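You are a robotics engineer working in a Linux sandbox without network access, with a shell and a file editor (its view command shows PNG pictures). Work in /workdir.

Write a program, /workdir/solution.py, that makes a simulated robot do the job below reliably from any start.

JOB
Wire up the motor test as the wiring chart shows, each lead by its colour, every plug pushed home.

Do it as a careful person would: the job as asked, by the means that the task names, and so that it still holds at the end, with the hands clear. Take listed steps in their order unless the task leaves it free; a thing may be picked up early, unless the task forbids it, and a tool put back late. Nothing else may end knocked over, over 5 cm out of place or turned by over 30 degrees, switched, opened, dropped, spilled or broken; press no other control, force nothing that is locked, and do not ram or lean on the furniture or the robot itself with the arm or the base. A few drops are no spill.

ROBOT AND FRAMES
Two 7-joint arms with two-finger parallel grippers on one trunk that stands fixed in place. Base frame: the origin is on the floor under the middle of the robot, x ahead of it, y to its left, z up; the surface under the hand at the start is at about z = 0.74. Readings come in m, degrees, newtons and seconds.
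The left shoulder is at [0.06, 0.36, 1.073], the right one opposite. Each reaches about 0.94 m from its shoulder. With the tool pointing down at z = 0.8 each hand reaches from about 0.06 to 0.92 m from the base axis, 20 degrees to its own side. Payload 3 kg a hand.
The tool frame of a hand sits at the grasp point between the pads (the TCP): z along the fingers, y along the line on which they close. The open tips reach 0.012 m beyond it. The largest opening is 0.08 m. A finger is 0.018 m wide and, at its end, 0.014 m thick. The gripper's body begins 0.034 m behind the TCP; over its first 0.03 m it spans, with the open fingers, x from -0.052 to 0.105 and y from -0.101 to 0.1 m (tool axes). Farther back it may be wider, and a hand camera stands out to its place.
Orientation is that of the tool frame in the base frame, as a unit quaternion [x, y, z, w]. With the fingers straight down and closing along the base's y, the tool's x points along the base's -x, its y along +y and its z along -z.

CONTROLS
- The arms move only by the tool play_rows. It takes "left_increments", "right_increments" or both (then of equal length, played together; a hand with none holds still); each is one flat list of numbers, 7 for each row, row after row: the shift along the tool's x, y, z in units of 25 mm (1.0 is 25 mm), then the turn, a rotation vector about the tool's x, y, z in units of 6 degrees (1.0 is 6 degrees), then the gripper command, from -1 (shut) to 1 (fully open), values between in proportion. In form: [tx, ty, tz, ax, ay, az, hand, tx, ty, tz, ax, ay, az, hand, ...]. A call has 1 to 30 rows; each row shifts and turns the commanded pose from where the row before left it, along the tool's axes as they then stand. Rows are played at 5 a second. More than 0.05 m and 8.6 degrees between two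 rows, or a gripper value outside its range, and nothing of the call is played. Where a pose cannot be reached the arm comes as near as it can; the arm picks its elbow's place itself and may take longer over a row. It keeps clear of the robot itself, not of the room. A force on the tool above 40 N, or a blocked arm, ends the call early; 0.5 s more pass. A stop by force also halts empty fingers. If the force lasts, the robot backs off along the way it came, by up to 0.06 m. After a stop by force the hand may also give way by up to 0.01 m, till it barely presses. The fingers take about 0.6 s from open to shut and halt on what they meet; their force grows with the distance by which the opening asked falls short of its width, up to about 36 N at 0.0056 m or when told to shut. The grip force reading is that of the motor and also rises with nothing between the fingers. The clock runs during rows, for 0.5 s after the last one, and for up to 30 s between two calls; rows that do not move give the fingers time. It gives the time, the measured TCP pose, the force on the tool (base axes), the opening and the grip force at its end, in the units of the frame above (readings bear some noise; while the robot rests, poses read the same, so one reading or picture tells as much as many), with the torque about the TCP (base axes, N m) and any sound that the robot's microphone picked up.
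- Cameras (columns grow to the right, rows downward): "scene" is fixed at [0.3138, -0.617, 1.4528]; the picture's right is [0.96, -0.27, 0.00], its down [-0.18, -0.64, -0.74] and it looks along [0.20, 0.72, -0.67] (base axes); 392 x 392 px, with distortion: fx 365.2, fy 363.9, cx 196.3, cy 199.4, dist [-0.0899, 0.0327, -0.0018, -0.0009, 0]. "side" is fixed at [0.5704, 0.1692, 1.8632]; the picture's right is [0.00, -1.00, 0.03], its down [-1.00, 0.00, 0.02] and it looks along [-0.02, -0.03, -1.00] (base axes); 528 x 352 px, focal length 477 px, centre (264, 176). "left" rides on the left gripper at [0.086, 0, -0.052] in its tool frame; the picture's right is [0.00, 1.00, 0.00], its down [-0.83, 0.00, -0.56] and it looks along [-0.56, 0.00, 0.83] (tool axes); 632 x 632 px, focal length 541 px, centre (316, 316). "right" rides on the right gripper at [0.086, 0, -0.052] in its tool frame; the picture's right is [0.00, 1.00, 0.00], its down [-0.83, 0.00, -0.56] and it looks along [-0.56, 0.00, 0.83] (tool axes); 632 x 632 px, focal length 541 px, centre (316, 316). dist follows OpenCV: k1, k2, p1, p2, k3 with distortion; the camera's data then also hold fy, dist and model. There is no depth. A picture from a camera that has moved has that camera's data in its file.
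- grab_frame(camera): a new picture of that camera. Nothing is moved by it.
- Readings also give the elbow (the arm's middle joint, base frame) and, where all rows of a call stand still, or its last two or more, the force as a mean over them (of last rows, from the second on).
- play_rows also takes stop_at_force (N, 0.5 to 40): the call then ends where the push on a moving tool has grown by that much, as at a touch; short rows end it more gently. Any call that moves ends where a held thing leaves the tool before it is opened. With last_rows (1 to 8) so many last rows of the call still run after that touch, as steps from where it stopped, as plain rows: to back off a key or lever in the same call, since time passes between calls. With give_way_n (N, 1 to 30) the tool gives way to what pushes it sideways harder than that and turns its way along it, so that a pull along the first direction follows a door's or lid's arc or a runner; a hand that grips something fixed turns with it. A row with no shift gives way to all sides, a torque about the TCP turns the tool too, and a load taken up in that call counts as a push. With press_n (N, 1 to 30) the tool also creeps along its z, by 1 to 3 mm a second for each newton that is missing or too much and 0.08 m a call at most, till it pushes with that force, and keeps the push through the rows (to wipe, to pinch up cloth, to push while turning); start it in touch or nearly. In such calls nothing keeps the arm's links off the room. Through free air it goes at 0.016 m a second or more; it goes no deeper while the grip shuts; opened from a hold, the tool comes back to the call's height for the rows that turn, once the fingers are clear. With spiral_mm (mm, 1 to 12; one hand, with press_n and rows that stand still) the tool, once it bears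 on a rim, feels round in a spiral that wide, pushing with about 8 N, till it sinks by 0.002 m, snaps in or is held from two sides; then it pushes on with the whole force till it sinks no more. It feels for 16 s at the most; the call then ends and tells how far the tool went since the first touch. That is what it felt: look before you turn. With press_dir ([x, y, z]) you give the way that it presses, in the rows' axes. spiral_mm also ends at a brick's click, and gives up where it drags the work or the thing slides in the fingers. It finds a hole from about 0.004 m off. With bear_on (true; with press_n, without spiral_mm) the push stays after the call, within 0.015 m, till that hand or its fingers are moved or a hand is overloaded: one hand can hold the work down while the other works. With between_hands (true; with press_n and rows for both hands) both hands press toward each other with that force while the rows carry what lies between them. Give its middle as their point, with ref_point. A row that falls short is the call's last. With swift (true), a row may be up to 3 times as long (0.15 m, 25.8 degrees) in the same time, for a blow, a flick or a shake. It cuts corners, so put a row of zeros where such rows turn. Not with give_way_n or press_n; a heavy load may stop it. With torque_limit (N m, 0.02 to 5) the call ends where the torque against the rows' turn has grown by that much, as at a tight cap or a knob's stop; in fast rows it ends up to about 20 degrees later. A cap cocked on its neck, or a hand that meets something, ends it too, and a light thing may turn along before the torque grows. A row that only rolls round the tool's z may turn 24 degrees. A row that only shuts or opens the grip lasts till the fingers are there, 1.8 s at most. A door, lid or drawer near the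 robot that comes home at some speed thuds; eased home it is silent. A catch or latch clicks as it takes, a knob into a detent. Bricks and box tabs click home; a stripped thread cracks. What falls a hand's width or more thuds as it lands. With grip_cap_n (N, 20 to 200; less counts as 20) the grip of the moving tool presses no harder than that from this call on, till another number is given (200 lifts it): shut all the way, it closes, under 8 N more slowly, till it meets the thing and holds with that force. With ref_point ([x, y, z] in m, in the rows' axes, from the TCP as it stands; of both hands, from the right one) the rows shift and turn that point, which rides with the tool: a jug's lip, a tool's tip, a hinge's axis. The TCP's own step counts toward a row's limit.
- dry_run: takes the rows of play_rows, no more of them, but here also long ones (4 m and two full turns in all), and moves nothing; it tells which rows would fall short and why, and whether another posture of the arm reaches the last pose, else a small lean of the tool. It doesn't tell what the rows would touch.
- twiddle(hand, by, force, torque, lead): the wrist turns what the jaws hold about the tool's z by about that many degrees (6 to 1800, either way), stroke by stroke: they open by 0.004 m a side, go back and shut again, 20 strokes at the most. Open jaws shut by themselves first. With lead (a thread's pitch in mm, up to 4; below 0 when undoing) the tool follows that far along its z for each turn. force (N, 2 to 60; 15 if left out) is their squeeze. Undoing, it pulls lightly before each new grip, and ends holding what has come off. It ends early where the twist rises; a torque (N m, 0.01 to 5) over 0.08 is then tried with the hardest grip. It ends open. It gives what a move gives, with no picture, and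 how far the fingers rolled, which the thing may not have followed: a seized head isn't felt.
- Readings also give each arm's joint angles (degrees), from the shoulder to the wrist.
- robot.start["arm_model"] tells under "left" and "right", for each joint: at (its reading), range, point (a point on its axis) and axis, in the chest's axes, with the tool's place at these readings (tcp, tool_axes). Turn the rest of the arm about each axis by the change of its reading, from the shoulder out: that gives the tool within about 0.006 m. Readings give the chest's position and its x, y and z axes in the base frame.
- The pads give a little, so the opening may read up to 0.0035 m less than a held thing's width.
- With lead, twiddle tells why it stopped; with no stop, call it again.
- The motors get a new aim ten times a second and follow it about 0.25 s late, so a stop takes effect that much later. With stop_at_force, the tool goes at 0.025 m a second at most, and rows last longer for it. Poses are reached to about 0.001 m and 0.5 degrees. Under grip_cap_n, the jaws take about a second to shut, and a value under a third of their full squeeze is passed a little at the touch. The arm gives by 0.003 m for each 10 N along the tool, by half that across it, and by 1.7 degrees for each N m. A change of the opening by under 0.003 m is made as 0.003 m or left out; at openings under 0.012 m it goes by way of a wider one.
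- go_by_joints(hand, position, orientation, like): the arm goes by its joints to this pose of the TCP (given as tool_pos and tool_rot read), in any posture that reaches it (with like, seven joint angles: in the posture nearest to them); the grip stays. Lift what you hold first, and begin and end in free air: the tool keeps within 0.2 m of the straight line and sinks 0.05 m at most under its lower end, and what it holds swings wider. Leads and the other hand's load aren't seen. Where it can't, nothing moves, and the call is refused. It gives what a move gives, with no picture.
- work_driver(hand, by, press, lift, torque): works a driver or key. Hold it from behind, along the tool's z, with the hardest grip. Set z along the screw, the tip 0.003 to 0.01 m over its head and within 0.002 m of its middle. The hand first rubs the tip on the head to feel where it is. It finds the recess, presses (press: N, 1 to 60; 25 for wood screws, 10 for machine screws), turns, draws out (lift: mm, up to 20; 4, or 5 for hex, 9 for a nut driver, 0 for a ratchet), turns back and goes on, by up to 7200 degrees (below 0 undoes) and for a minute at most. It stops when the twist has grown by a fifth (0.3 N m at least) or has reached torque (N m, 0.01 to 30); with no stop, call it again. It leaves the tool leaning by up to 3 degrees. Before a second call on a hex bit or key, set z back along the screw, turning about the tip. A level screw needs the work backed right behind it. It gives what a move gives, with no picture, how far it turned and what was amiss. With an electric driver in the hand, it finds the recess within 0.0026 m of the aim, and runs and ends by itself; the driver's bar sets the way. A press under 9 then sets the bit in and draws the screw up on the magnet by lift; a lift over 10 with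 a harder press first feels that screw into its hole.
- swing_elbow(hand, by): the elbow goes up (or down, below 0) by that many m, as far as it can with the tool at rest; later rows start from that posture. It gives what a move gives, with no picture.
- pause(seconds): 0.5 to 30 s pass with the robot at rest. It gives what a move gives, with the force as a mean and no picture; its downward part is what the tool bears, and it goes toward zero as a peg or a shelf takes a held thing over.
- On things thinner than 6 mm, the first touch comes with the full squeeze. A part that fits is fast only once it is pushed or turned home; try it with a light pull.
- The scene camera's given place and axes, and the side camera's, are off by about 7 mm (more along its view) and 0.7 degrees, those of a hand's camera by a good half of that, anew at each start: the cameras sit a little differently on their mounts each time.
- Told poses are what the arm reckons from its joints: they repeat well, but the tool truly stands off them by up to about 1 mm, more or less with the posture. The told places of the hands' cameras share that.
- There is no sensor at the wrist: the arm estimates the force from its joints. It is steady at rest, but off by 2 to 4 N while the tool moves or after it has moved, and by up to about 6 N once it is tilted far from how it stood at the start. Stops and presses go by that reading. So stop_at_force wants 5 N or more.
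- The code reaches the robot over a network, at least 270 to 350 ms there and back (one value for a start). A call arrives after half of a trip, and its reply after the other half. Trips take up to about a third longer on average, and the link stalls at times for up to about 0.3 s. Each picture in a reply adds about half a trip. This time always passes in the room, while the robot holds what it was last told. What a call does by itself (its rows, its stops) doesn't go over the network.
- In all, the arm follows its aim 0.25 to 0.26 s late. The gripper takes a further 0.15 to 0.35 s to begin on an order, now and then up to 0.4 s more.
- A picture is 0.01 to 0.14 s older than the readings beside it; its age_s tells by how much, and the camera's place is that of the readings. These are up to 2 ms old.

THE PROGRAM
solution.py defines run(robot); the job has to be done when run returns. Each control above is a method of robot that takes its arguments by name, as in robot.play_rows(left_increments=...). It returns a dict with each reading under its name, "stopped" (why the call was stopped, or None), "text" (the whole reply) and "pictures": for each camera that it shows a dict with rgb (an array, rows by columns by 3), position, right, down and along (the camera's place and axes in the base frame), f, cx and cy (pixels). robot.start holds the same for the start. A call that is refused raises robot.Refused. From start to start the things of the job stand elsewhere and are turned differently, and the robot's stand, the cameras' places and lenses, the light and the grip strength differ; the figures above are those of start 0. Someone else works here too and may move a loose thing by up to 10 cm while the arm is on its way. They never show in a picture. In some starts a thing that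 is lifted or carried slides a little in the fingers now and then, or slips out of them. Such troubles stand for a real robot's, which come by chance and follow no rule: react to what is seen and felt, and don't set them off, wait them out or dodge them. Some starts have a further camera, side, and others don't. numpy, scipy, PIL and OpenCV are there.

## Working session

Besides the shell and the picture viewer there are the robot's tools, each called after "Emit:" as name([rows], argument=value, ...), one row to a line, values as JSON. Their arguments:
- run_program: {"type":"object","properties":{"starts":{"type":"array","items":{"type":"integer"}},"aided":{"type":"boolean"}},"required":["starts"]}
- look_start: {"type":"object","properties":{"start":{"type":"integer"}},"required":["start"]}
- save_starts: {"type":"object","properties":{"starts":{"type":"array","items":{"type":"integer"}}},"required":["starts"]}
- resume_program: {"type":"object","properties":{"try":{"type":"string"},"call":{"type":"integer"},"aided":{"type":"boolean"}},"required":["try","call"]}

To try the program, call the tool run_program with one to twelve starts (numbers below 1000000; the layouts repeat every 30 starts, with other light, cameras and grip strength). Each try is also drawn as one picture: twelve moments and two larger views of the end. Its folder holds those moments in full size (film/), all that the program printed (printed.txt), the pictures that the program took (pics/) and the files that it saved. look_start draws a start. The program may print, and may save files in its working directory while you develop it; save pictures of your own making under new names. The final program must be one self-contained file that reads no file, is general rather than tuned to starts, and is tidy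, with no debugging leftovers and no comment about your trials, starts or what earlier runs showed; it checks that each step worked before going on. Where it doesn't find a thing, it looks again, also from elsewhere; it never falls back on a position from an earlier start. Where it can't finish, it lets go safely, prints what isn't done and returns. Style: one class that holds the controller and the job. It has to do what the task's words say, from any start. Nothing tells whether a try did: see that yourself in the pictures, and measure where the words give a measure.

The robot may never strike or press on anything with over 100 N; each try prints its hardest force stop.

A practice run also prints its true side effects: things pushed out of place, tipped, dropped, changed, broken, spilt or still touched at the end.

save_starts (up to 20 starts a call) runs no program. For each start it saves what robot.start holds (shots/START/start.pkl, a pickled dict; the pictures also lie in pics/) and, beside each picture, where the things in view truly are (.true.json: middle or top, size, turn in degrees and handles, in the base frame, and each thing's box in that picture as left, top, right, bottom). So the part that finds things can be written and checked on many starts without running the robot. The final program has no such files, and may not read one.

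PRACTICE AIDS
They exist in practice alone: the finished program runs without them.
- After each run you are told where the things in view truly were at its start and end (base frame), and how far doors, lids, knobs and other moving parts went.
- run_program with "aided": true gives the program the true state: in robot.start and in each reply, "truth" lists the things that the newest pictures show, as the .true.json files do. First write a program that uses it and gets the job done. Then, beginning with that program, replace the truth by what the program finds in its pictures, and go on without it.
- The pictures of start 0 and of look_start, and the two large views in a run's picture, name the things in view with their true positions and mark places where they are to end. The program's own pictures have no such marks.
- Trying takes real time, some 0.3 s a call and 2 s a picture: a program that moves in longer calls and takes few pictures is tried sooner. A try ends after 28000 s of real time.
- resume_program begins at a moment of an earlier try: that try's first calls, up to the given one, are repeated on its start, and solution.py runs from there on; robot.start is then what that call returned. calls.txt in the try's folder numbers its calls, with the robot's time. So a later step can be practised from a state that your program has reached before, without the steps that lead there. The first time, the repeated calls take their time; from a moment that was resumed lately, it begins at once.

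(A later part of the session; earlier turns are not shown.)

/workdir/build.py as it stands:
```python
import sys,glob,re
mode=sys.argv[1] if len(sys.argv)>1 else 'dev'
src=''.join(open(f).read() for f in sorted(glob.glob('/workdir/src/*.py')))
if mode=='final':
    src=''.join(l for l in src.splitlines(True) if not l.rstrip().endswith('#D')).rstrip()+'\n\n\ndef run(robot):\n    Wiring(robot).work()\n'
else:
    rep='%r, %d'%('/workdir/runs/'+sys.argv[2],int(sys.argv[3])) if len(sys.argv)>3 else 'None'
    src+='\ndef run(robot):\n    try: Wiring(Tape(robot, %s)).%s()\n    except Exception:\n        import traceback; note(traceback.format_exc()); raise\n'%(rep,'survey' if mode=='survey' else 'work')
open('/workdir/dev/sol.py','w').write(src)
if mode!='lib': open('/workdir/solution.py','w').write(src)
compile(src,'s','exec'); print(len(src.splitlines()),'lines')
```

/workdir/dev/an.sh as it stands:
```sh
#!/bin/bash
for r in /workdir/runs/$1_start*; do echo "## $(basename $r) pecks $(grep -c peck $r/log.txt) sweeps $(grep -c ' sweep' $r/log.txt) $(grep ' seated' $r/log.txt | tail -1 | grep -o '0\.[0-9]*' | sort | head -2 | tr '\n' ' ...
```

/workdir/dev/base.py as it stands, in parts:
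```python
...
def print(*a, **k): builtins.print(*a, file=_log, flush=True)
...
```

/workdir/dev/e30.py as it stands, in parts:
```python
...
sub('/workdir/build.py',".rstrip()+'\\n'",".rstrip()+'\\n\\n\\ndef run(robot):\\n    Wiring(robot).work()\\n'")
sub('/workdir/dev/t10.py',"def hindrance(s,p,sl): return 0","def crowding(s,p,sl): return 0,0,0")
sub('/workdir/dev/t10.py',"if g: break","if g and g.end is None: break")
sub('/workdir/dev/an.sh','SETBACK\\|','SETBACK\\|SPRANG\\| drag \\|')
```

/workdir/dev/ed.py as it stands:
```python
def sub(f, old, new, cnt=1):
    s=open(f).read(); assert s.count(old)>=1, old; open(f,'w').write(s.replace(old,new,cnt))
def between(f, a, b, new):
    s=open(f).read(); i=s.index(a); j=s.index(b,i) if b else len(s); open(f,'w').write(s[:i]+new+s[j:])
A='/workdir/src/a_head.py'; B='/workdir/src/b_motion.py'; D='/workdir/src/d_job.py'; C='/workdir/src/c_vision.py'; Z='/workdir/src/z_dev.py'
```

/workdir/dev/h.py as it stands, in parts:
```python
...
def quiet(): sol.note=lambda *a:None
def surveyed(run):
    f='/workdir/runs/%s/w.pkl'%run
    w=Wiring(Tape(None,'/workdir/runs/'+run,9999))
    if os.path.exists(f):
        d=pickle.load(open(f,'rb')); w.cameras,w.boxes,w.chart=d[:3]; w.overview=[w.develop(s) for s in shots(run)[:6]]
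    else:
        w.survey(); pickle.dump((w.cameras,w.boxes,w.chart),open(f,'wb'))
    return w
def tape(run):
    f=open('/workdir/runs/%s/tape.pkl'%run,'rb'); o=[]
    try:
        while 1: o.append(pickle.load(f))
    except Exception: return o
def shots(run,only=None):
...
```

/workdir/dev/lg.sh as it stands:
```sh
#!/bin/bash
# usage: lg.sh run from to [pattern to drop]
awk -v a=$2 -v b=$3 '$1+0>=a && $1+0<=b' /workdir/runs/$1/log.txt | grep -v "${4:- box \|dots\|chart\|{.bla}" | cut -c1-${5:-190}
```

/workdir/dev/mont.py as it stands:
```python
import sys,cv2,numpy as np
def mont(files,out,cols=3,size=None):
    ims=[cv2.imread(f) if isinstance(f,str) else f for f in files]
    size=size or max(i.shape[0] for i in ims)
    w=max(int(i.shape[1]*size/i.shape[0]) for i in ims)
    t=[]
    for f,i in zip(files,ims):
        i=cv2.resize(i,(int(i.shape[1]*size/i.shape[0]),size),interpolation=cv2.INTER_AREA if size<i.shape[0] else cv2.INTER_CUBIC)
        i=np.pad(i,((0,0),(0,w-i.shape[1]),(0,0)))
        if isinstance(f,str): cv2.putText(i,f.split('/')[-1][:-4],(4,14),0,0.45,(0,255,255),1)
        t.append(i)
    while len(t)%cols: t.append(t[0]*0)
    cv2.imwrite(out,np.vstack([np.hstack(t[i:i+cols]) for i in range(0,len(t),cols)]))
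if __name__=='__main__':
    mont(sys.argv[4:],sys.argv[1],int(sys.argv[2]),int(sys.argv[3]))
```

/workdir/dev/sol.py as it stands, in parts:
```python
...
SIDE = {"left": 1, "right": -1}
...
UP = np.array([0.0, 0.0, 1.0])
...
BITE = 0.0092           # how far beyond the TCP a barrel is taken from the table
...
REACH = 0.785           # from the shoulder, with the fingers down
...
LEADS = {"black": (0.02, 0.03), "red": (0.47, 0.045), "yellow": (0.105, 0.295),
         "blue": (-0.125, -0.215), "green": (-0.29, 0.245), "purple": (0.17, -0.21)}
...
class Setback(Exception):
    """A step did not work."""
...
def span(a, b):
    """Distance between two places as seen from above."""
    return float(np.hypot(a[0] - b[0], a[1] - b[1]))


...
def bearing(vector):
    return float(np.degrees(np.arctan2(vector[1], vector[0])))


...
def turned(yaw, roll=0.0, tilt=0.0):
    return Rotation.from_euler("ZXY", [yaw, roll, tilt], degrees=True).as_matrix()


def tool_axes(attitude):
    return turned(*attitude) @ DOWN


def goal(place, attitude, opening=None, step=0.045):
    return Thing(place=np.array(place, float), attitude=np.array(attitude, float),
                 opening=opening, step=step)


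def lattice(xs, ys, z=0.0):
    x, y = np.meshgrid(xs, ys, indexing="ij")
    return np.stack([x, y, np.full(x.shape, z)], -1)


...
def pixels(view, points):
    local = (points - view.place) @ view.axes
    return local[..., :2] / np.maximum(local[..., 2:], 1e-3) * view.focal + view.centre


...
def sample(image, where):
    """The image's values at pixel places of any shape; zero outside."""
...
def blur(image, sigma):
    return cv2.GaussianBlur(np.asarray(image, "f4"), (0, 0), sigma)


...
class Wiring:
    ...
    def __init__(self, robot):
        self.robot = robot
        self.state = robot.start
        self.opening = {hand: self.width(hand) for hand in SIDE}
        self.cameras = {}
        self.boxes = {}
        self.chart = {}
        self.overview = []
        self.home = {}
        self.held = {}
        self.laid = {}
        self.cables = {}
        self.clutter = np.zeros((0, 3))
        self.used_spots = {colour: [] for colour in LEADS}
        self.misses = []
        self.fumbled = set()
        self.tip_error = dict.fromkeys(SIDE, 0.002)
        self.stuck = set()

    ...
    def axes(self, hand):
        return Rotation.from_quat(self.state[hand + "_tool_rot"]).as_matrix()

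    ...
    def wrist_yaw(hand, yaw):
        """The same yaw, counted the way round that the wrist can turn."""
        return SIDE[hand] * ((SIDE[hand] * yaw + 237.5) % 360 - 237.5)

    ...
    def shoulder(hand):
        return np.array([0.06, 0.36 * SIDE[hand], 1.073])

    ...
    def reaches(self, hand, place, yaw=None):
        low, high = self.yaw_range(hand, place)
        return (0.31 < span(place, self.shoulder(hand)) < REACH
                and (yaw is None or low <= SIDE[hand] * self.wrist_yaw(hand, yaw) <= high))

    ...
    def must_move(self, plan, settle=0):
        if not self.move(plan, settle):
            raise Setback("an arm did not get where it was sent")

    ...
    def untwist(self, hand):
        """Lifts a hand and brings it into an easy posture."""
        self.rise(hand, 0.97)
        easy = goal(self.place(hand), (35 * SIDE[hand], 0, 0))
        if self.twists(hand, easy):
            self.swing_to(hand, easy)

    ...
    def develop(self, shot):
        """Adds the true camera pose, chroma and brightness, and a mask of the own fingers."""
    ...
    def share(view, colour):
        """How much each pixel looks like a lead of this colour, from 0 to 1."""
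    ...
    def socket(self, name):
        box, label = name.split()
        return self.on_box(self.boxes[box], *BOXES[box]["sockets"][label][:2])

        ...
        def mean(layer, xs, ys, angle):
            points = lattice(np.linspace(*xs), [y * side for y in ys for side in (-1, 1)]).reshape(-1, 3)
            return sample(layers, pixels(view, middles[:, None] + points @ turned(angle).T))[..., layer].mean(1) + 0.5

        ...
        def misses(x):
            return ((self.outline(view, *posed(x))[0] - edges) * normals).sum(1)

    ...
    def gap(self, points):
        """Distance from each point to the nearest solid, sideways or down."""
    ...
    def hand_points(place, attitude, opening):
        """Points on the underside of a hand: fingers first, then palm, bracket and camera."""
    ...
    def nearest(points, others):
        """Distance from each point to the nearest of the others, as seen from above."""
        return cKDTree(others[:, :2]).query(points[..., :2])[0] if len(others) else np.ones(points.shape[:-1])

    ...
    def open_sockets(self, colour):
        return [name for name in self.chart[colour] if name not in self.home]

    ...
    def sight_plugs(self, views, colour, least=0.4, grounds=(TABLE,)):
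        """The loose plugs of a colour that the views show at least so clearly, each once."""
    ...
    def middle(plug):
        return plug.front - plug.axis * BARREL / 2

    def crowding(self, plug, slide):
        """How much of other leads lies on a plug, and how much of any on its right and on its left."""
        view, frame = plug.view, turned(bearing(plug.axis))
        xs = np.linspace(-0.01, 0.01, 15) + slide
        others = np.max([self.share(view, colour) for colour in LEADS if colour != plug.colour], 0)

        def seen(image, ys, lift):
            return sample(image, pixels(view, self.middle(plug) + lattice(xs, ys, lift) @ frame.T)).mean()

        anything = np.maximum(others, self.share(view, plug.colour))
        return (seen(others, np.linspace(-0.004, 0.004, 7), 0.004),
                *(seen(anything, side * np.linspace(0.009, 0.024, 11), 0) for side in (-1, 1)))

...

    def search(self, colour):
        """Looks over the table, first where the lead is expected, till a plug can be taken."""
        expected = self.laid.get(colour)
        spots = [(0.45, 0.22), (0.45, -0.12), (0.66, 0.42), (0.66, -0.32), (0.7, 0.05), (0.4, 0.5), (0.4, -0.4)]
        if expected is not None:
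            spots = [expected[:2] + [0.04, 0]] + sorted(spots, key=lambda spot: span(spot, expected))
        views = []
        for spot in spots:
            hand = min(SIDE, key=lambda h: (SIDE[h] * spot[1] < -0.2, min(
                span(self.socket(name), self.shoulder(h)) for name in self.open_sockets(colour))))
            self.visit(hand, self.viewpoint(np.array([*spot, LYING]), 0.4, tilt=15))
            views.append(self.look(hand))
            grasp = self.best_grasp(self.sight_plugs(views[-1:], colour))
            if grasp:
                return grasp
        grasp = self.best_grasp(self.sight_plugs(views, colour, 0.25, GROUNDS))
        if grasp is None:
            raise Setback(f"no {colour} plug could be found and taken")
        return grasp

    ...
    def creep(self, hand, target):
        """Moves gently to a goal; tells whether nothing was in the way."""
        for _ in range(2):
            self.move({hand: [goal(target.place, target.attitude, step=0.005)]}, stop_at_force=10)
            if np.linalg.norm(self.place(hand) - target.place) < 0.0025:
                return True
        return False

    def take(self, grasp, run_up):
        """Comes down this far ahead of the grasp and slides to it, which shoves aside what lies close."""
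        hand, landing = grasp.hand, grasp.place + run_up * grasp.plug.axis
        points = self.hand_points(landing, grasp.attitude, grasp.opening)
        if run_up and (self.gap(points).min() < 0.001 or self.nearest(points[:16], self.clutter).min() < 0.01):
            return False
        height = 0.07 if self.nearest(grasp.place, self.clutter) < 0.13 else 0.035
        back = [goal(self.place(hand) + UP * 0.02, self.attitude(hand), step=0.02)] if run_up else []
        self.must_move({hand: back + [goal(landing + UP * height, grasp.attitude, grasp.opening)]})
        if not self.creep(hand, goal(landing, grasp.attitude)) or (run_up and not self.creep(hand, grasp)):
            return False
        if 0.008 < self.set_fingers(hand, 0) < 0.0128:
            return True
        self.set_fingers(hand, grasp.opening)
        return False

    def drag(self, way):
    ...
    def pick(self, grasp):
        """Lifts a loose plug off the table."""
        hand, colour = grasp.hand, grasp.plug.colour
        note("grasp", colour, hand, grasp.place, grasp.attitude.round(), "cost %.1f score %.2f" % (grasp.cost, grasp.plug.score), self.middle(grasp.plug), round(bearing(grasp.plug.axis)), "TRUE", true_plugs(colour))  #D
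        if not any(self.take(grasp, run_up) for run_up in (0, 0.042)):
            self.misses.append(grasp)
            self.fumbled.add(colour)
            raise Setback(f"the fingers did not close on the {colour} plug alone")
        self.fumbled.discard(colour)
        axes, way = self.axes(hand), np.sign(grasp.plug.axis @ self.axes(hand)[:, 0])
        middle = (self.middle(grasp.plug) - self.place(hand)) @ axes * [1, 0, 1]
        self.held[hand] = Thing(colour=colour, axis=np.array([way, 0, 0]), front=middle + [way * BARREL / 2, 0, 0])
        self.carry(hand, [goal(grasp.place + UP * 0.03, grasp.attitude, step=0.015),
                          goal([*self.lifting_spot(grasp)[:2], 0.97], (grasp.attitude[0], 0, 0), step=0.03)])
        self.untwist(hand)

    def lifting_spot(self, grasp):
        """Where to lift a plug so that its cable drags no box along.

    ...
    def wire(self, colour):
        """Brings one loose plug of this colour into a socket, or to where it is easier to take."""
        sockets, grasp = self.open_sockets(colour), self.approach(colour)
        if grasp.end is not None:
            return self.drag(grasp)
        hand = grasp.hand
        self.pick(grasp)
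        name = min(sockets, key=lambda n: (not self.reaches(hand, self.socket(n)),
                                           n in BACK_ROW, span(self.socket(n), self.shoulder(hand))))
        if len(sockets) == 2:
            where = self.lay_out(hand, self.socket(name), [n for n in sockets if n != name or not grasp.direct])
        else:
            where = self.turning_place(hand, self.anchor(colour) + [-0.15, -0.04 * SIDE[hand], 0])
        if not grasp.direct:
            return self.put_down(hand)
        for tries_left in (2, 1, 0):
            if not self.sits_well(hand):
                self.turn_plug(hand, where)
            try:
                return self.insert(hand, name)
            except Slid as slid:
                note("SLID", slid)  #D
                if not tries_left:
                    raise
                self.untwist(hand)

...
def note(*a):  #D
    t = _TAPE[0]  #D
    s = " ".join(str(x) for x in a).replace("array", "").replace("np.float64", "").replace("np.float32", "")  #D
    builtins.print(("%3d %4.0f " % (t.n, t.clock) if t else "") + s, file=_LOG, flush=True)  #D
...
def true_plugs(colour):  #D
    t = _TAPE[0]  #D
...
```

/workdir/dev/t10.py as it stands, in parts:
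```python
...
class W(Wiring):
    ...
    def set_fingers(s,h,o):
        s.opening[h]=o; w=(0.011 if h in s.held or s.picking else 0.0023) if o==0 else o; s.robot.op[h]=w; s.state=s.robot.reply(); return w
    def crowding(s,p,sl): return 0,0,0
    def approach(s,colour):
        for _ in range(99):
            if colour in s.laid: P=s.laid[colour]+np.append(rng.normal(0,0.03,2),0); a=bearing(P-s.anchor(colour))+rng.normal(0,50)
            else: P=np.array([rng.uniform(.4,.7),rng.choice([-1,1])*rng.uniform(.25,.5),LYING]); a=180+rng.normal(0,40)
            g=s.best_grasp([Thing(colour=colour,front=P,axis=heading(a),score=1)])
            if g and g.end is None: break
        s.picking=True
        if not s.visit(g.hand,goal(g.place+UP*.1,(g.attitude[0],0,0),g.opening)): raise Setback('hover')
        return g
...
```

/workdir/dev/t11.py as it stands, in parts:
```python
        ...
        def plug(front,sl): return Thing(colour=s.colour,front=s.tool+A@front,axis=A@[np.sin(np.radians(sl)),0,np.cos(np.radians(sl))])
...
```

```bash
cd /workdir; dev/lg.sh 023_start8 150 260 ' box \|swing' 230 | head -70; dev/an.sh 023
```

```text
150  323    move right [0.4803 0.1893 0.99  ] [165.  -0.  -1.] err [ 0.7  0.  -0.5] F [-2.   0.2 -1.5] w 0.0239 q [  47   30    6   89   -2   62 -111]
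150  323 ===== black ['supply NEG', 'stand A']
152  358    move right [ 0.504  -0.2368  0.8551] [-7.  0.  0.] err [-0.8 -0.2 -0.5] F [-1.3 -1.3 -1.1] w 0.0199 q [ 12   9   4 145  -1  26  24]
153  358 grasp black right [ 0.5015 -0.2551  0.755 ] [-36.   0.   0.] cost 4.0 score 0.68 [ 0.5015 -0.2551  0.7458] 156 TRUE [([0.522, -0.243, 0.746], -42.0, 90), ([0.498, -0.254, 0.746], -24.0, 90)]
154  360    move right [ 0.5015 -0.2551  0.79  ] [-36.   0.   0.] err [ 1.  -0.9  1.5] F [-1.9 -1.3 -2.2] w 0.025 q [ 15  19  -1 145   1  16  48]
155  363 STOP stopped in row 8 (right hand): the force on the tool changed by as much as was asked; the commanded pose now lies on the row's line, as far along as the tool got
155  363    move right [ 0.5015 -0.2551  0.755 ] [-36.   0.   0.] err [0.5 1.5 9. ] F [-1.7  0.3 -0.1] w 0.025 q [ 15  24  -1 144   2  12  48]
156  364 STOP stopped in row 2 (right hand): the force on the tool changed by as much as was asked; the commanded pose now lies on the row's line, as far along as the tool got
156  364    move right [ 0.5015 -0.2551  0.755 ] [-36.   0.   0.] err [0.1 1.3 8.9] F [-1.2 -0.1  0.5] w 0.025 q [ 15  24  -1 144   2  12  48]
156  364 SETBACK the fingers did not close on the black plug alone 
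157  367    move right [ 0.5016 -0.2538  0.95  ] [-36.   0.  -0.] err [ 1.2 -0.8 -0.3] F [-0.7  1.2 -2.8] w 0.025 q [ 16  -5  -2 144  -1  41  50]
157  367 ===== black ['supply NEG', 'stand A']
158  371    move right [ 0.504  -0.2368  0.8551] [-7.  0.  0.] err [-0.4  0.1  0.1] F [-2.2 -0.5 -1. ] w 0.0199 q [ 18   9  -2 145   1  26  23]
160  374    move right [ 0.5036 -0.2367  0.97  ] [-7. -0. -0.] err [ 0.  -0.3  0.4] F [-0.9 -0.6 -1.7] w 0.0199 q [ 18  -7  -2 143   0  44  24]
162  378    move right [ 0.4999 -0.2587  0.8638] [67.  0.  0.] err [-0.1 -0.3  0.2] F [ 0.  -0.8 -1. ] w 0.0 q [ 14   6  -1 147   0  26 -54]
163  378 drag black right [ 0.5266 -0.2411  0.7639] [ 0.5676 -0.2778  0.7637] [48.  0.  0.] cost 4.7 TRUE [([0.523, -0.243, 0.746], -42.0, 90), ([0.498, -0.254, 0.746], -24.0, 90)]
164  381    move right [ 0.5266 -0.2411  0.8139] [48.  0.  0.] err [ 0.4 -0.5  0.2] F [-3.6  0.7 -1.5] w 0.0 q [ 17  18  -2 140   2  22 -35]
165  384    move right [ 0.5266 -0.2411  0.7649] [48.  0.  0.] err [-0.3  0.3  0.4] F [-0.4 -0.1 -1.4] w 0.0 q [ 16  26  -1 139   3  15 -36]
167  388 STOP stopped in row 5 (right hand): the force on the tool passed its limit at 40 N (the readings are from after the stop); the commanded pose is now the measured one
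167  388    move right [ 0.5676 -0.2778  0.7639] [48.  0.  0.] err [-31.2  29.2  -0.1] F [-2.6  0.3 -1.1] w 0.0 q [ 15  27  -1 137   3  16 -37]
168  389    move right [ 0.5364 -0.2486  0.86  ] [48.  0. -0.] err [-0.6  0.4 -0.6] F [ 0.3 -0.3 -2. ] w 0.0 q [ 15  12  -2 140   1  28 -36]
169  391    move right [ 0.5358 -0.2482  0.95  ] [48.  0. -0.] err [ 0.1 -0.8 -0.5] F [-1.1 -0.9 -3.9] w 0.0239 q [ 15   0  -2 138   0  42 -35]
169  391 ===== black ['supply NEG', 'stand A']
170  396    move right [ 0.504  -0.2368  0.8551] [-7.  0.  0.] err [0.5 1.  0.9] F [-2.6  0.1 -1.6] w 0.0199 q [ 13   9   2 145  -1  26  24]
171  396 grasp black right [ 0.5308 -0.2493  0.755 ] [-42.   0.   0.] cost 7.7 score 0.59 [ 0.5278 -0.2466  0.7459] 138 TRUE [([0.525, -0.245, 0.746], -43.0, 90), ([0.498, -0.255, 0.746], -23.0, 90)]
172  399    move right [ 0.5308 -0.2493  0.79  ] [-42.   0.   0.] err [-0.6 -0.5  0.1] F [-1.3  1.3 -1.8] w 0.0199 q [ 17  22  -3 139   5  19  52]
173  402 STOP stopped in row 8 (right hand): the force on the tool changed by as much as was asked; the commanded pose now lies on the row's line, as far along as the tool got
173  402    move right [ 0.5308 -0.2493  0.755 ] [-42.   0.   0.] err [0.2 0.7 8.9] F [-1.7  0.1 -0.9] w 0.0199 q [ 17  26  -3 138   5  15  52]
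174  403 STOP stopped in row 2 (right hand): the force on the tool changed by as much as was asked; the commanded pose now lies on the row's line, as far along as the tool got
174  403    move right [ 0.5308 -0.2493  0.755 ] [-42.   0.   0.] err [0.3 0.8 8.9] F [-2.6 -0.1  1.2] w 0.0199 q [ 17  26  -3 138   5  15  52]
174  403 SETBACK the fingers did not close on the black plug alone 
175  405    move right [ 0.5311 -0.2485  0.95  ] [-42.   0.  -0.] err [-0.4  0.4  0.2] F [-0.5  0.9 -3.9] w 0.0239 q [ 19  -1  -6 139   0  41  56]
175  405 ===== black ['supply NEG', 'stand A']
176  410    move right [ 0.504  -0.2368  0.8551] [-7.  0.  0.] err [-0.  -0.3  0.1] F [-1.5  0.2 -0.8] w 0.0199 q [ 20   9  -4 145   2  26  22]
178  414    move right [ 0.5303 -0.2441  0.8638] [48.  0.  0.] err [-0.2  0.3 -0.4] F [-2.4 -0.9 -1.1] w 0.0 q [ 20  11  -6 141   2  29 -35]
179  414 drag black right [ 0.4986 -0.2586  0.7638] [ 0.5488 -0.2812  0.7636] [66.  0.  0.] cost 5.0 TRUE [([0.524, -0.246, 0.746], -43.0, 90), ([0.498, -0.255, 0.746], -24.0, 91)]
180  417    move right [ 0.4986 -0.2586  0.8138] [66.  0.  0.] err [-0.7  0.3  0.7] F [-1.6  0.4  0. ] w 0.0 q [ 16  15  -3 147   2  19 -54]
181  420    move right [ 0.4986 -0.2586  0.7648] [66.  0.  0.] err [ 1.2 -0.3 -0.1] F [-0.6  0.5 -1.8] w 0.0 q [ 17  24  -3 144   5  12 -56]
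183  424 STOP stopped in row 6 (right hand): the force on the tool passed its limit at 40 N (the readings are from after the stop); the commanded pose is now the measured one
183  424    move right [ 0.5488 -0.2812  0.7639] [66.  0.  0.] err [-32.3  14.1   0. ] F [-2.4  1.6 -0.6] w 0.0 q [ 15  25  -3 141   5  14 -58]
184  426    move right [ 0.5165 -0.2671  0.86  ] [66.  0. -0.] err [-0.5  0.8 -0.8] F [-0.3 -0.1 -2.3] w 0.0 q [ 16   9  -4 144   2  27 -55]
185  427    move right [ 0.516  -0.2663  0.95  ] [66.  0.  0.] err [ 0.9 -0.8  0.7] F [-1.4  0.2 -0.7] w 0.0239 q [ 16  -3  -5 142   0  41 -54]
185  427 ===== black ['supply NEG', 'stand A']
187  434    move right [ 0.504  -0.2368  0.8551] [-7.  0.  0.] err [-0.3  0.5 -0.1] F [-0.7 -0.9  0.3] w 0.0199 q [ 14   9   2 145   0  26  23]
188  434 grasp black right [ 0.5085 -0.2586  0.755 ] [-24.   0.   0.] cost 10.0 score 0.61 [ 0.5085 -0.2586  0.7458] 156 TRUE [([0.525, -0.245, 0.746], -42.0, 90), ([0.505, -0.258, 0.746], -24.0, 90)]
189  436    move right [ 0.5085 -0.2586  0.79  ] [-24.   0.   0.] err [-0.1 -1.  -0.2] F [-0.9 -0.4 -0.7] w 0.0199 q [ 15  20  -2 144   2  17  35]
190  439 STOP stopped in row 7 (right hand): the force on the tool changed by as much as was asked; the commanded pose now lies on the row's line, as far along as the tool got
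190  439    move right [ 0.5085 -0.2586  0.755 ] [-24.   0.   0.] err [1.4 0.7 8.9] F [ 0.4  0.7 -1.2] w 0.0199 q [ 13  24   0 143   0  12  37]
191  440 STOP stopped in row 2 (right hand): the force on the tool changed by as much as was asked; the commanded pose now lies on the row's line, as far along as the tool got
191  440    move right [ 0.5085 -0.2586  0.755 ] [-24.   0.   0.] err [ 0.8 -0.2  8.8] F [ 0.2  0.2 -1. ] w 0.0199 q [ 13  24   0 143   0  12  36]
191  440 SETBACK the fingers did not close on the black plug alone 
192  442    move right [ 0.5093 -0.2588  0.95  ] [-24.   0.  -0.] err [0.2 0.6 0. ] F [-1.6  0.5 -2. ] w 0.0239 q [ 13  -4   0 144   0  40  36]
194  448    move right [ 0.42 -0.48  1.1 ] [0. 0. 0.] err [ 0.6 -0.1  0.5] F [-0.3  1.3 -2.1] w 0.0239 q [  2 -33 -18 144 -10  68  -9]
195  450    move left [0.5746 0.47   1.1541] [ 0.  0. 22.] err [-0.6  0.4  0.3] F [-0.2  0.4 -1. ] w 0.0441 q [-16   8   6  93  -4 100 -10]
195  450    move right [ 0.5746 -0.36    1.1541] [ 0.  0. 22.] err [-1.2 -1.1  0. ] F [-1.5 -1.7 -2.6] w 0.0441 q [ 10   6 -11  96   1 100  -1]
198  454    move left [0.6346 0.24   1.1541] [ 0.  0. 22.] err [0.6 0.1 0.1] F [ 1.  -0.3  0. ] w 0.0441 q [ -1  22  14  75   0 106  14]
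198  454    move right [ 0.6346 -0.1     1.1541] [ 0.  0. 22.] err [0.3 0.5 0.4] F [-3.3 -0.7 -2.3] w 0.0441 q [ 22  31  -1  60   8 110  23]
201  458    move left [0.3542 0.2    1.1171] [0. 0. 3.] err [0.1 0.3 0.1] F [-0.2 -0.8 -1.3] w 0.0441 q [  5 -41  19 147  14  76  15]
201  458    move right [ 0.3542 -0.14    1.1171] [0. 0. 3.] err [2.2 0.6 1. ] F [-1.3 -1.1 -1.8] w 0.0441 q [ 30 -32   4 142   4  72  33]
203  458 ===== black ['supply NEG', 'stand A']
205  469    move right [ 0.5307 -0.2423  0.864 ] [49.  0.  0.] err [ 0.4  1.  -0.5] F [-2.4 -0.2 -1.4] w 0.0 q [ 27  11 -12 140   5  29 -39]
206  469 drag black right [ 0.5289 -0.2428  0.7638] [ 0.5705 -0.2788  0.7637] [49.  0.  0.] cost 4.9 TRUE [([0.524, -0.245, 0.746], -41.0, 90), ([0.506, -0.257, 0.746], -24.0, 90)]
207  472    move right [ 0.5289 -0.2428  0.8138] [49.  0.  0.] err [ 0.1 -0.2  0.8] F [-1.9 -0.5 -1.4] w 0.0 q [ 26  18 -10 140   8  22 -42]
208  475    move right [ 0.5289 -0.2428  0.7648] [49.  0.  0.] err [-0.4 -0.5 -0.8] F [-0.9  0.7 -2. ] w 0.0 q [ 24  27  -8 138  14  16 -45]
210  479 STOP stopped in row 5 (right hand): the force on the tool passed its limit at 40 N (the readings are from after the stop); the commanded pose is now the measured one
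210  479    move right [ 0.5705 -0.2788  0.7637] [49.  0.  0.] err [-27.5  24.8   0. ] F [-3.5  2.3  5. ] w 0.0 q [ 22  28  -8 136  14  17 -47]
211  480    move right [ 0.543 -0.254  0.86 ] [49.  0. -0.] err [-1.4  0.3 -0.3] F [-0.4  0.6 -2.2] w 0.0 q [ 26  13 -13 139   6  29 -41]
212  482    move right [ 0.5416 -0.2537  0.95  ] [49.  0. -0.] err [ 0.2 -0.5  0.7] F [-0.3  0.8 -2.8] w 0.0239 q [ 26   1 -14 137   1  42 -37]
212  482 ===== blue ['ammeter NEG', 'stand B']
215  490    move left [0.4056 0.3756 0.8552] [1. 0. 0.] err [ 0.3 -0.1  0.7] F [-0.3 -1.9 -0.2] w 0.0202 q [-37  -7  38 166  12  21 -10]
## 023_start8 pecks 24 sweeps 0 0.93 0.96 
 88  192 outward
155  363 STOP stopped in row 8 (right hand): the force on the tool changed by as much as was asked; the commanded pose now lies on the row's line, as 
156  364 STOP stopped in row 2 (right hand): the force on the tool changed by as much as was asked; the commanded pose now lies on the row's line, as 
156  364 SETBACK the fingers did not close on the black plug alone 
163  378 drag black right [ 0.5266 -0.2411  0.7639] [ 0.5676 -0.2778  0.7637] [48.  0.  0.] cost 4.7 TRUE [([0.523, -0.243, 0.746], -42.0, 90), ([0.49
167  388 STOP stopped in row 5 (right hand): the force on the tool passed its limit at 40 N (the readings are from after the stop); the commanded pose
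173  402 STOP stopped in row 8 (right hand): the force on the tool changed by as much as was asked; the commanded pose now lies on the row's line, as 
174  403 STOP stopped in row 2 (right hand): the force on the tool changed by as much as was asked; the commanded pose now lies on the row's line, as 
174  403 SETBACK the fingers did not close on the black plug alone 
179  414 drag black right [ 0.4986 -0.2586  0.7638] [ 0.5488 -0.2812  0.7636] [66.  0.  0.] cost 5.0 TRUE [([0.524, -0.246, 0.746], -43.0, 90), ([0.49
183  424 STOP stopped in row 6 (right hand): the force on the tool passed its limit at 40 N (the readings are from after the stop); the commanded pose
190  439 STOP stopped in row 7 (right hand): the force on the tool changed by as much as was asked; the commanded pose now lies on the row's line, as 
191  440 STOP stopped in row 2 (right hand): the force on the tool changed by as much as was asked; the commanded pose now lies on the row's line, as 
191  440 SETBACK the fingers did not close on the black plug alone 
206  469 drag black right [ 0.5289 -0.2428  0.7638] [ 0.5705 -0.2788  0.7637] [49.  0.  0.] cost 4.9 TRUE [([0.524, -0.245, 0.746], -41.0, 90), ([0.50
210  479 STOP stopped in row 5 (right hand): the force on the tool passed its limit at 40 N (the readings are from after the stop); the commanded pose
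429  954 STOP stopped in row 8 (right hand): the force on the tool changed by as much as was asked; the commanded pose now lies on the row's line, as 
430  955 STOP stopped in row 2 (right hand): the force on the tool changed by as much as was asked; the commanded pose now lies on the row's line, as 
430  955 SETBACK the fingers did not close on the black plug alone 
435  966 drag black right [ 0.506  -0.2612  0.7639] [ 0.4555 -0.2395  0.7641] [67.  0.  0.] cost 5.4 TRUE [([0.53, -0.249, 0.746], -40.0, 90), ([0.506
439  976 STOP stopped in row 9 (right hand): the force on the tool passed its limit at 40 N (the readings are from after the stop); the commanded pose
446  992 STOP stopped in row 7 (right hand): the force on the tool changed by as much as was asked; the commanded pose now lies on the row's line, as 
447  994 STOP stopped in row 2 (right hand): the force on the tool changed by as much as was asked; the commanded pose now lies on the row's line, as 
447  994 SETBACK the fingers did not close on the black plug alone 
452 1004 drag black right [ 0.4905 -0.2533  0.7639] [ 0.541  -0.275   0.7638] [67.  0.  0.] cost 4.9 TRUE [([0.516, -0.238, 0.746], -46.0, 90), ([0.49
456 1013 STOP stopped in row 4 (right hand): the force on the tool passed its limit at 40 N (the readings are from after the stop); the commanded pose
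463 1030 STOP stopped in row 7 (right hand): the force on the tool changed by as much as was asked; the commanded pose now lies on the row's line, as 
464 1032 STOP stopped in row 2 (right hand): the force on the tool changed by as much as was asked; the commanded pose now lies on the row's line, as 
464 1032 SETBACK the fingers did not close on the black plug alone 
```

```bash
cd /workdir/dev; python3 - <<'E'
from h import *
T=tape('023_start8')
for n in (165,166,167,181,182,183,438,439):
    name,kw,r=T[n]; print(n,{k:v for k,v in kw.items() if 'incr' not in k}, r['right_tool_pos'], r['right_ft_force'], r['right_ft_torque']); 
print(T[166][2]['text'][:900]); print(T[167][2]['text'][:1200])
E
```

```text
165 {'stop_at_force': 10} [0.5263, -0.2408, 0.7653] [-0.4, -0.1, -1.4] [-0.18, 0.15, 0.34]
166 {'press_n': 7} [0.5269, -0.2398, 0.7639] [-2.2, -0.9, 5.5] [-0.05, 0.02, 0.33]
167 {'press_n': 7} [0.5364, -0.2486, 0.7638] [-2.6, 0.3, -1.1] [-0.36, -0.17, 0.16]
181 {'stop_at_force': 10} [0.4998, -0.2589, 0.7647] [-0.6, 0.5, -1.8] [-0.25, 0.16, -0.02]
182 {'press_n': 7} [0.4999, -0.259, 0.7639] [-3.3, 0.5, 6.2] [-0.23, 0.01, -0.02]
183 {'press_n': 7} [0.5165, -0.2671, 0.7639] [-2.4, 1.6, -0.6] [-0.37, -0.09, 0.02]
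438 {'press_n': 7} [0.5061, -0.2606, 0.764] [-4.2, -0.9, 6.5] [0.03, 0.05, 0.0]
439 {'press_n': 7} [0.4735, -0.2468, 0.7641] [-1.6, 0.7, -1.4] [-0.06, -0.11, 0.09]
clock: 385.8
left_tool_pos: [0.4219, 0.4803, 1.1018]
left_tool_rot: [0.708, 0.706, 0.002, -0.002]
left_ft_force: [0.0, -2.5, -0.9]
left_mean force: [-0.05, -2.3, -0.86]
left_ft_torque: [0.21, -0.05, 0.12]
left_opening: 0.0262
left_grasp_force: 0.1
left_joint angles: [-11.6, -31.1, -6.0, 144.5, -3.7, 66.5, -105.4]
left_elbow: [-0.033, 0.3498, 1.386]
right_tool_pos: [0.5269, -0.2398, 0.7639]
right_tool_rot: [-0.408, 0.913, 0.001, 0.001]
right_ft_force: [-2.2, -0.9, 5.5]
right_mean force: [-1.89, 0.54, 5.95]
right_ft_torque: [-0.05, 0.02, 0.33]
right_opening: 0.0
right_grasp_force: 33.1
right_joint angles: [16.1, 26.3, -1.3, 138.6, 2.7, 15.0, -35.7]
right_elbow: [0.2661, -0.3019, 1.3201]
right joints allow a turn about the tool's z of: [200.0, -220.0]
chest position: [-0.0002, 0.0003, 1.073]
chest axes: [[1.0, 0.0, 0.0001], [0.0, 1.0, -0.0001], [-0.0001, 0.0001, 1.0]]
clock: 387.5
left_tool_pos: [0.4221, 0.4802, 1.1017]
left_tool_rot: [0.708, 0.706, 0.002, -0.002]
left_ft_force: [0.6, -1.6, -0.6]
left_ft_torque: [0.24, 0.16, 0.0]
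left_opening: 0.0262
left_grasp_force: 0.0
left_joint angles: [-11.6, -31.1, -6.0, 144.5, -3.7, 66.5, -105.4]
left_elbow: [-0.033, 0.3498, 1.386]
right_tool_pos: [0.5364, -0.2486, 0.7638]
right_tool_rot: [-0.407, 0.914, 0.002, 0.001]
right_ft_force: [-2.6, 0.3, -1.1]
right_ft_torque: [-0.36, -0.17, 0.16]
right_opening: 0.0
right_grasp_force: 0.1
right_joint angles: [14.6, 26.9, -1.1, 137.2, 2.7, 15.9, -37.1]
right_elbow: [0.2698, -0.307, 1.317]
right joints allow a turn about the tool's z of: [200.0, -220.0]
chest position: [0.0, 0.0002, 1.073]
chest axes: [[1.0, 0.0, -0.0001], [0.0, 1.0, 0.0], [0.0001, 0.0, 1.0]]
stops so far: 1, the hardest at 40 N
stopped in row 5 (right hand): the force on the tool passed its limit at 40 N (the readings are from after the stop); the commanded pose is now the measured one
```

```bash
cd /workdir; cat > dev/e31.py <<'E'
from ed import *
between(D,"    def crowding(self, plug, slide):","    def search(",'''    def hindrance(self, plug, slide, run_up):
        """Rates what lies on a plug or beside it where the pads take it, and what bulks where they land."""
        view, frame = plug.view, turned(bearing(plug.axis))
        others = np.max([self.share(view, colour) for colour in LEADS if colour != plug.colour], 0)
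        anything = np.maximum(others, self.share(view, plug.colour))

        def seen(image, xs, ys, lift=0.0):
            spots = lattice(np.arange(*xs) / 1000 + slide, np.arange(*ys) / 1000, lift)
            return sample(image, pixels(view, self.middle(plug) + spots @ frame.T))

        across = seen(others, (-10, 11), (-4, 5), 0.004).mean()
        sides = [(9 * side, 29 * side, side) for side in (-1, 1)]
        beside = max(seen(anything, (-10, 11), ys)[:, :16].mean() for ys in sides)
        landing = (1000 * run_up - 14 - 12 * (run_up > 0), 1000 * run_up + 14)
        bulk = max(cv2.blur(seen(anything, landing, ys), (7, 7)).max() for ys in sides)
        note("   hindrance", slide, run_up, "%.2f %.2f %.2f" % (across, beside, bulk)) if bulk > 0.6 else None  #D
        return 60 * max(across - 0.02, 0) + 3 * beside + 30 * max(bulk - 0.7, 0)

    def grasps(self, plug):
        """Ways to take a plug, each with a cost; a flipped grasp only serves to lay it elsewhere."""
        sockets, ways = self.open_sockets(plug.colour), []
        stretches = {hand: min(span(self.socket(name), self.shoulder(hand)) for name in sockets) for hand in SIDE}
        for slide, run_up, toll in ((0, 0, 0), (-0.004, 0, 0.8), (0, 0.04, 3), (0, 0.06, 4), (0, -0.045, 8)):
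            hindrance = toll + self.hindrance(plug, slide, run_up)
            for hand, flip, skew, roll in product(SIDE, (0, 180), (0, -12, 12, -24, 24), (0, -3, 3, -6, 6)):
                attitude = np.array([self.wrist_yaw(hand, bearing(-plug.axis) + flip + skew), roll, 0])
                place = self.middle(plug) + plug.axis * slide - tool_axes(attitude)[:, 2] * BITE
                landing, opening = place + run_up * plug.axis, 0.02 + 0.0004 * abs(skew)
                if not all(self.reaches(hand, point, attitude[0]) for point in (place, landing)):
                    continue
                points = np.array([self.hand_points(point, attitude, opening) for point in (place, landing)])
                gaps = self.gap(points)
                room = min(gaps[:, :16].min() - 0.001, gaps[:, 16:].min())
                if room < -0.001:
                    continue
                direct = not flip and stretches[hand] < REACH
                tried = [miss for miss in self.misses if span(miss.place, place) < 0.012]
                cost = (hindrance + abs(skew) / 12 * (1 + 2 * bool(run_up)) + abs(roll) / 4 + 8 * (not direct)
                        + 1500 * max(0.004 - room, 0) + 5 * (1 - plug.score) + 2 * span(place, self.shoulder(hand))
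                        + 100 * direct * max(stretches[hand] - 0.73, 0) + 100 * max(-0.25 - SIDE[hand] * place[1], 0)
                        + min(0.15 * (self.nearest(points, self.clutter) < 0.008).sum(), 5)
                        + sum(1 + 5 * (miss.run_up == run_up) * (1 + (np.abs(miss.attitude - attitude).max() < 10))
                              for miss in tried))
                ways.append(Thing(hand=hand, plug=plug, place=place, attitude=attitude, opening=opening,
                                  run_up=run_up, direct=direct, cost=cost))
        return ways

    def best_grasp(self, plugs):
        return min((way for plug in plugs for way in self.grasps(plug)), key=lambda way: way.cost, default=None)

''')
between(D,"    def take(self, grasp, run_up):","        axes, way = self.axes(hand), np.sign",'''    def take(self, grasp):
        """Comes down round a plug and shuts; a run-up along the table first shoves aside what lies close."""
        hand, landing = grasp.hand, grasp.place + grasp.run_up * grasp.plug.axis
        height = 0.07 if self.nearest(landing, self.clutter) < 0.13 else 0.035
        self.must_move({hand: [goal(landing + UP * height, grasp.attitude, grasp.opening)]})
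        if not self.creep(hand, goal(landing, grasp.attitude)) or (grasp.run_up and not self.creep(hand, grasp)):
            return False
        if 0.008 < self.set_fingers(hand, 0) < 0.0128:
            return True
        self.set_fingers(hand, grasp.opening)
        return False

    def pick(self, colour):
        """Lifts a loose plug of this colour off the table and gives the grasp."""
        grasp = self.approach(colour)
        hand = grasp.hand
        note("grasp", colour, hand, grasp.place, grasp.attitude.round(), "RUNUP" * bool(grasp.run_up), grasp.run_up, "cost %.1f score %.2f" % (grasp.cost, grasp.plug.score), self.middle(grasp.plug), round(bearing(grasp.plug.axis)), "TRUE", true_plugs(colour))  #D
        if not self.take(grasp):
            self.misses.append(grasp)
            raise Setback(f"the fingers did not close on the {colour} plug alone")
''')
sub(D,'''        self.untwist(hand)

    def lifting_spot''','''        self.untwist(hand)
        return grasp

    def lifting_spot''')
sub(D,'''        sockets, grasp = self.open_sockets(colour), self.approach(colour)
        if grasp.end is not None:
            return self.drag(grasp)
        hand = grasp.hand
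        self.pick(grasp)
''','''        sockets, grasp = self.open_sockets(colour), self.pick(colour)
        hand = grasp.hand
''')
sub(B,"        self.fumbled = set()\n","")
sub('/workdir/dev/t10.py',"def crowding(s,p,sl): return 0,0,0","def hindrance(s,*a): return 0")
sub('/workdir/dev/t10.py',"if g and g.end is None: break","if g: break")
sub('/workdir/dev/an.sh',' drag \\|','RUNUP\\|')
E
cd dev; python3 e31.py; cd ..; python3 build.py lib; cd dev; cat > t32.py <<'E'
from h import *
import time,re
for run in sys.argv[1:]:
    quiet(); w=surveyed(run); w.clutter=np.zeros((0,3))
    G={int(l.split()[0]):l.split()[3] for l in open('/workdir/runs/%s/log.txt'%run) if ' grasp ' in l}
    for s in shots(run,list(G)):
        v=w.develop(s); c=G[s.n]; P=w.sight_plugs([v],c); out=[]
        sol.note=lambda *a: out.append(a[1:]) if 'hindr' in a[0] else None
        t=time.time(); g=w.best_grasp(P); t=time.time()-t
        if g is None or g.run_up or out: print(run,s.n,c,g and (g.hand,g.attitude.round(),g.run_up,round(g.cost,1)),'%.1fs'%t,out[:4])
E
python3 t32.py 022_start{8,2,5,6,9,10,11} 2>&1 | cut -c1-260
```

```text
1574 lines
022_start8 121 purple ('right', array([80.,  0.,  0.]), 0, np.float64(1.0)) 0.1s [(0, 0.04, '0.00 0.00 0.93'), (0, -0.045, '0.00 0.00 1.00')]
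022_start8 153 black ('right', array([-23.,   6.,   0.]), 0.04, np.float64(7.4)) 0.4s [(0, 0, '0.00 0.53 1.00'), (-0.004, 0, '0.00 0.46 1.00'), (0, 0.04, '0.00 0.53 1.00'), (0, 0, '0.00 0.14 0.99')]
022_start8 165 black ('right', array([-33.,   6.,   0.]), 0.04, np.float64(8.7)) 0.2s [(0, 0, '0.00 0.11 0.99'), (-0.004, 0, '0.00 0.24 0.99'), (0, -0.045, '0.00 0.11 1.00')]
022_start8 186 black ('right', array([-32.,   6.,   0.]), 0.04, np.float64(9.0)) 0.4s [(0, 0, '0.00 0.20 0.99'), (-0.004, 0, '0.00 0.33 0.99'), (0, -0.045, '0.00 0.20 1.00'), (0, 0, '0.00 0.53 0.99')]
022_start8 379 yellow ('right', array([85.,  0.,  0.]), 0, np.float64(1.7)) 0.1s [(0, -0.045, '0.00 0.00 0.96')]
022_start8 412 black ('right', array([-18.,   6.,   0.]), 0.06, np.float64(10.7)) 0.2s [(0, 0, '0.00 0.68 1.00'), (-0.004, 0, '0.00 0.59 1.00'), (0, 0.04, '0.00 0.68 1.00'), (0, -0.045, '0.00 0.68 0.69')]
022_start2 14 green ('left', array([8., 0., 0.]), 0, np.float64(6.1)) 0.3s [(0, 0, '0.00 0.24 0.83'), (-0.004, 0, '0.00 0.24 0.86'), (0, 0.04, '0.00 0.24 0.80'), (0, 0.06, '0.00 0.24 0.80')]
022_start2 94 purple ('right', array([-12.,   0.,   0.]), 0, np.float64(1.2)) 0.3s [(0, 0, '0.00 0.07 0.78'), (-0.004, 0, '0.00 0.11 0.78'), (0, -0.045, '0.00 0.07 0.74'), (0, -0.045, '0.00 0.02 0.83')]
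022_start2 295 red ('left', array([-26.,   0.,   0.]), 0, np.float64(2.3)) 0.2s [(0, -0.045, '0.00 0.00 0.89'), (0, -0.045, '0.00 0.00 0.92')]
022_start2 403 yellow ('right', array([24.,  0.,  0.]), 0, np.float64(1.4)) 0.2s [(0, -0.045, '0.00 0.00 0.85'), (0, -0.045, '0.00 0.00 0.91')]
022_start5 49 green ('right', array([-27.,   0.,   0.]), 0, np.float64(1.5)) 0.2s [(0, 0.04, '0.00 0.00 0.99'), (0, 0.06, '0.00 0.00 1.00')]
022_start5 79 purple ('right', array([-7.,  0.,  0.]), 0, np.float64(1.5)) 0.3s [(0, 0, '0.00 0.17 0.62'), (-0.004, 0, '0.00 0.12 0.68'), (0, 0.04, '0.00 0.17 0.99'), (0, 0.06, '0.00 0.17 0.97')]
022_start5 238 blue ('left', array([37.,  0.,  0.]), 0, np.float64(1.6)) 0.3s [(0, -0.045, '0.00 0.00 0.85')]
022_start6 149 black ('left', array([-40.,   0.,   0.]), 0, np.float64(3.0)) 0.4s [(0, 0.06, '0.00 0.00 0.96')]
022_start6 253 blue ('left', array([14.,  0.,  0.]), 0, np.float64(1.5)) 0.2s [(0, -0.045, '0.00 0.00 1.00')]
022_start9 195 black ('right', array([125.,   0.,   0.]), 0, np.float64(2.9)) 0.2s [(0, -0.045, '0.00 0.00 0.70')]
022_start9 309 blue ('left', array([-6.,  0.,  0.]), 0, np.float64(1.6)) 0.2s [(0, 0, '0.00 0.02 0.77'), (-0.004, 0, '0.00 0.05 0.74'), (0, 0.04, '0.00 0.02 0.85'), (0, 0.06, '0.00 0.02 0.77')]
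022_start9 360 blue ('left', array([-92.,   6.,   0.]), 0, np.float64(2.8)) 0.2s [(0, -0.045, '0.00 0.00 0.98')]
022_start9 413 red ('left', array([8., 0., 0.]), 0, np.float64(0.9)) 0.5s [(0, 0.04, '0.00 0.00 0.98'), (0, 0.06, '0.00 0.00 0.98')]
022_start9 496 yellow ('right', array([78.,  0.,  0.]), 0.06, np.float64(9.2)) 0.1s [(0, 0, '0.00 0.68 1.00'), (-0.004, 0, '0.00 0.57 1.00'), (0, 0.04, '0.00 0.68 0.98')]
022_start10 14 green ('left', array([47., -6.,  0.]), 0, np.float64(10.1)) 0.3s [(0, 0, '0.00 0.00 0.80'), (-0.004, 0, '0.00 0.01 0.79'), (0, -0.045, '0.00 0.00 0.75'), (0, 0.06, '0.00 0.00 0.63')]
022_start10 79 purple ('right', array([-18.,   0.,   0.]), 0, np.float64(1.2)) 0.3s [(0, 0, '0.00 0.11 0.70'), (-0.004, 0, '0.01 0.09 0.63'), (0, 0.04, '0.00 0.11 0.77')]
022_start10 115 purple ('right', array([-13.,   0.,   0.]), 0, np.float64(1.2)) 0.2s [(0, 0.04, '0.00 0.00 0.99'), (0, 0.06, '0.00 0.00 1.00')]
022_start10 147 black ('left', array([-10.,   0.,   0.]), 0, np.float64(2.0)) 0.5s [(0, 0, '0.00 0.03 0.77'), (-0.004, 0, '0.00 0.08 0.77'), (0, -0.045, '0.00 0.03 0.99'), (0, -0.045, '0.00 0.00 0.75')]
022_start11 48 green ('right', array([-15.,   0.,   0.]), 0, np.float64(1.7)) 0.2s [(0, 0.06, '0.00 0.00 0.98')]
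022_start11 80 purple ('right', array([-18.,   0.,   0.]), 0, np.float64(2.1)) 0.3s [(0, 0, '0.00 0.16 0.71'), (-0.004, 0, '0.01 0.15 0.71'), (0, 0.04, '0.00 0.16 0.96'), (0, 0.06, '0.00 0.16 0.99')]
022_start11 230 blue ('left', array([-30.,   0.,   0.]), 0, np.float64(1.7)) 0.2s [(0, -0.045, '0.00 0.01 0.99')]
022_start11 308 red ('left', array([58.,  0.,  0.]), 0, np.float64(2.9)) 0.3s [(0, -0.045, '0.00 0.00 0.88'), (0, 0, '0.00 0.27 0.76'), (-0.004, 0, '0.00 0.25 0.76'), (0, 0.04, '0.00 0.27 0.88')]
```

```bash
cd /workdir; sed -i 's/landing, ys), (7, 7)).max()/landing, ys), (9, 9)).max()/; s/30 \* max(bulk - 0.7, 0)/40 * max(bulk - 0.75, 0)/' src/d_job.py; python3 build.py lib; cd dev; python3 pk.py ../v/a.png 3 420 022_start9:496,266 022_start10:14; ./lg.sh 022_start9 494 503 'zzz' 170;  ./lg.sh 022_start9 240 268 'move\|swing' 170
```

```text
1574 lines
495 1055    move right [ 0.4778 -0.4621  0.8552] [78.  0.  0.] err [-0.6  0.1 -0.3] F [-1.  -0.2  0.5] w 0.0201 q [-10   5  -4 151   1  24 -93]
496 1055 grasp yellow right [ 0.477  -0.4614  0.7551] [78.  0.  0.] cost 13.6 score 0.54 [ 0.4762 -0.4653  0.7459] -102 TRUE [([0.475, -0.469, 0.746], -102.0, 89), ([0.49
497 1057    move right [ 0.477  -0.4614  0.7901] [78.  0.  0.] err [ 1.2 -0.3  0.4] F [-1.   1.7 -0.2] w 0.0201 q [-10  17  -3 149   3  13 -94]
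498 1060 STOP stopped in row 8 (right hand): the force on the tool changed by as much as was asked; the commanded pose now lies on the row's line, as far along as the too
498 1060    move right [ 0.477  -0.4614  0.7551] [78.  0.  0.] err [ 0.7 -0.4  9. ] F [-1.9  2.3 -0.2] w 0.0201 q [-11  22  -2 148   3  10 -94]
499 1061 STOP stopped in row 2 (right hand): the force on the tool changed by as much as was asked; the commanded pose now lies on the row's line, as far along as the too
499 1061    move right [ 0.477  -0.4614  0.7551] [78.  0.  0.] err [ 0.5 -0.6  9. ] F [-0.5 -0.4  1.3] w 0.0204 q [-12  22  -1 148   3   9 -94]
500 1062    move right [ 0.4685 -0.5025  0.7904] [78.  0.  0.] err [-0.7  0.2 -0.1] F [ 0.1  1.4 -0.3] w 0.0201 q [-17  17  -2 149   2  14 -99]
501 1065    move right [ 0.4685 -0.5025  0.7554] [78.  0.  0.] err [ 0.4 -0.2  1.1] F [-1.8 -0.1  5.4] w 0.0201 q [-17  24  -1 147   2   9 -99]
502 1067    move right [ 0.477  -0.4614  0.7551] [78.  0.  0.] err [0.2 0.5 0.7] F [-2.2 -4.   4.5] w 0.0204 q [-13  24   0 148   3   8 -94]
503 1069    fingers right 0 0.0105 38.6
241  519    fingers left 0 0.0105 38.6
244  525 held score 3.95 sides 0.22 face 1.00 front [13.  -1.5  8.1] slant 94.5 TRUE [[5.0, -0.5, 9.1, -38.0, 130]]
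246  531    fingers right 0 0.0105 38.9
247  532    fingers right 0.026 0.0265 0.0
250  535 held score 3.61 sides 0.24 face 1.00 front [12.2 -1.   8.3] slant 96.7 TRUE [[5.6, 0.0, 9.0, -39.0, 129]]
252  540    fingers right 0 0.0105 38.6
253  542    fingers right 0.026 0.0255 0.1
256  545 held score 3.79 sides 0.23 face 1.00 front [13.3 -1.2  8.3] slant 97.0 TRUE [[6.5, -0.3, 9.6, -41.0, 126]]
258  550    fingers right 0 0.0105 38.8
259  552    fingers right 0.026 0.0255 0.1
262  555 held score 3.53 sides 0.24 face 1.00 front [13.1 -1.1  7.4] slant 97.4 TRUE [[5.0, -0.1, 8.6, -41.0, 126]]
264  560    fingers right 0 0.0105 38.7
265  562    fingers right 0.026 0.0265 0.0
266  563 SETBACK the pin of the black plug was missed
266  563 spot [0.34  0.12  0.746] cost 0.0 room 0.155 apart 0.149 anchor 0.240
```

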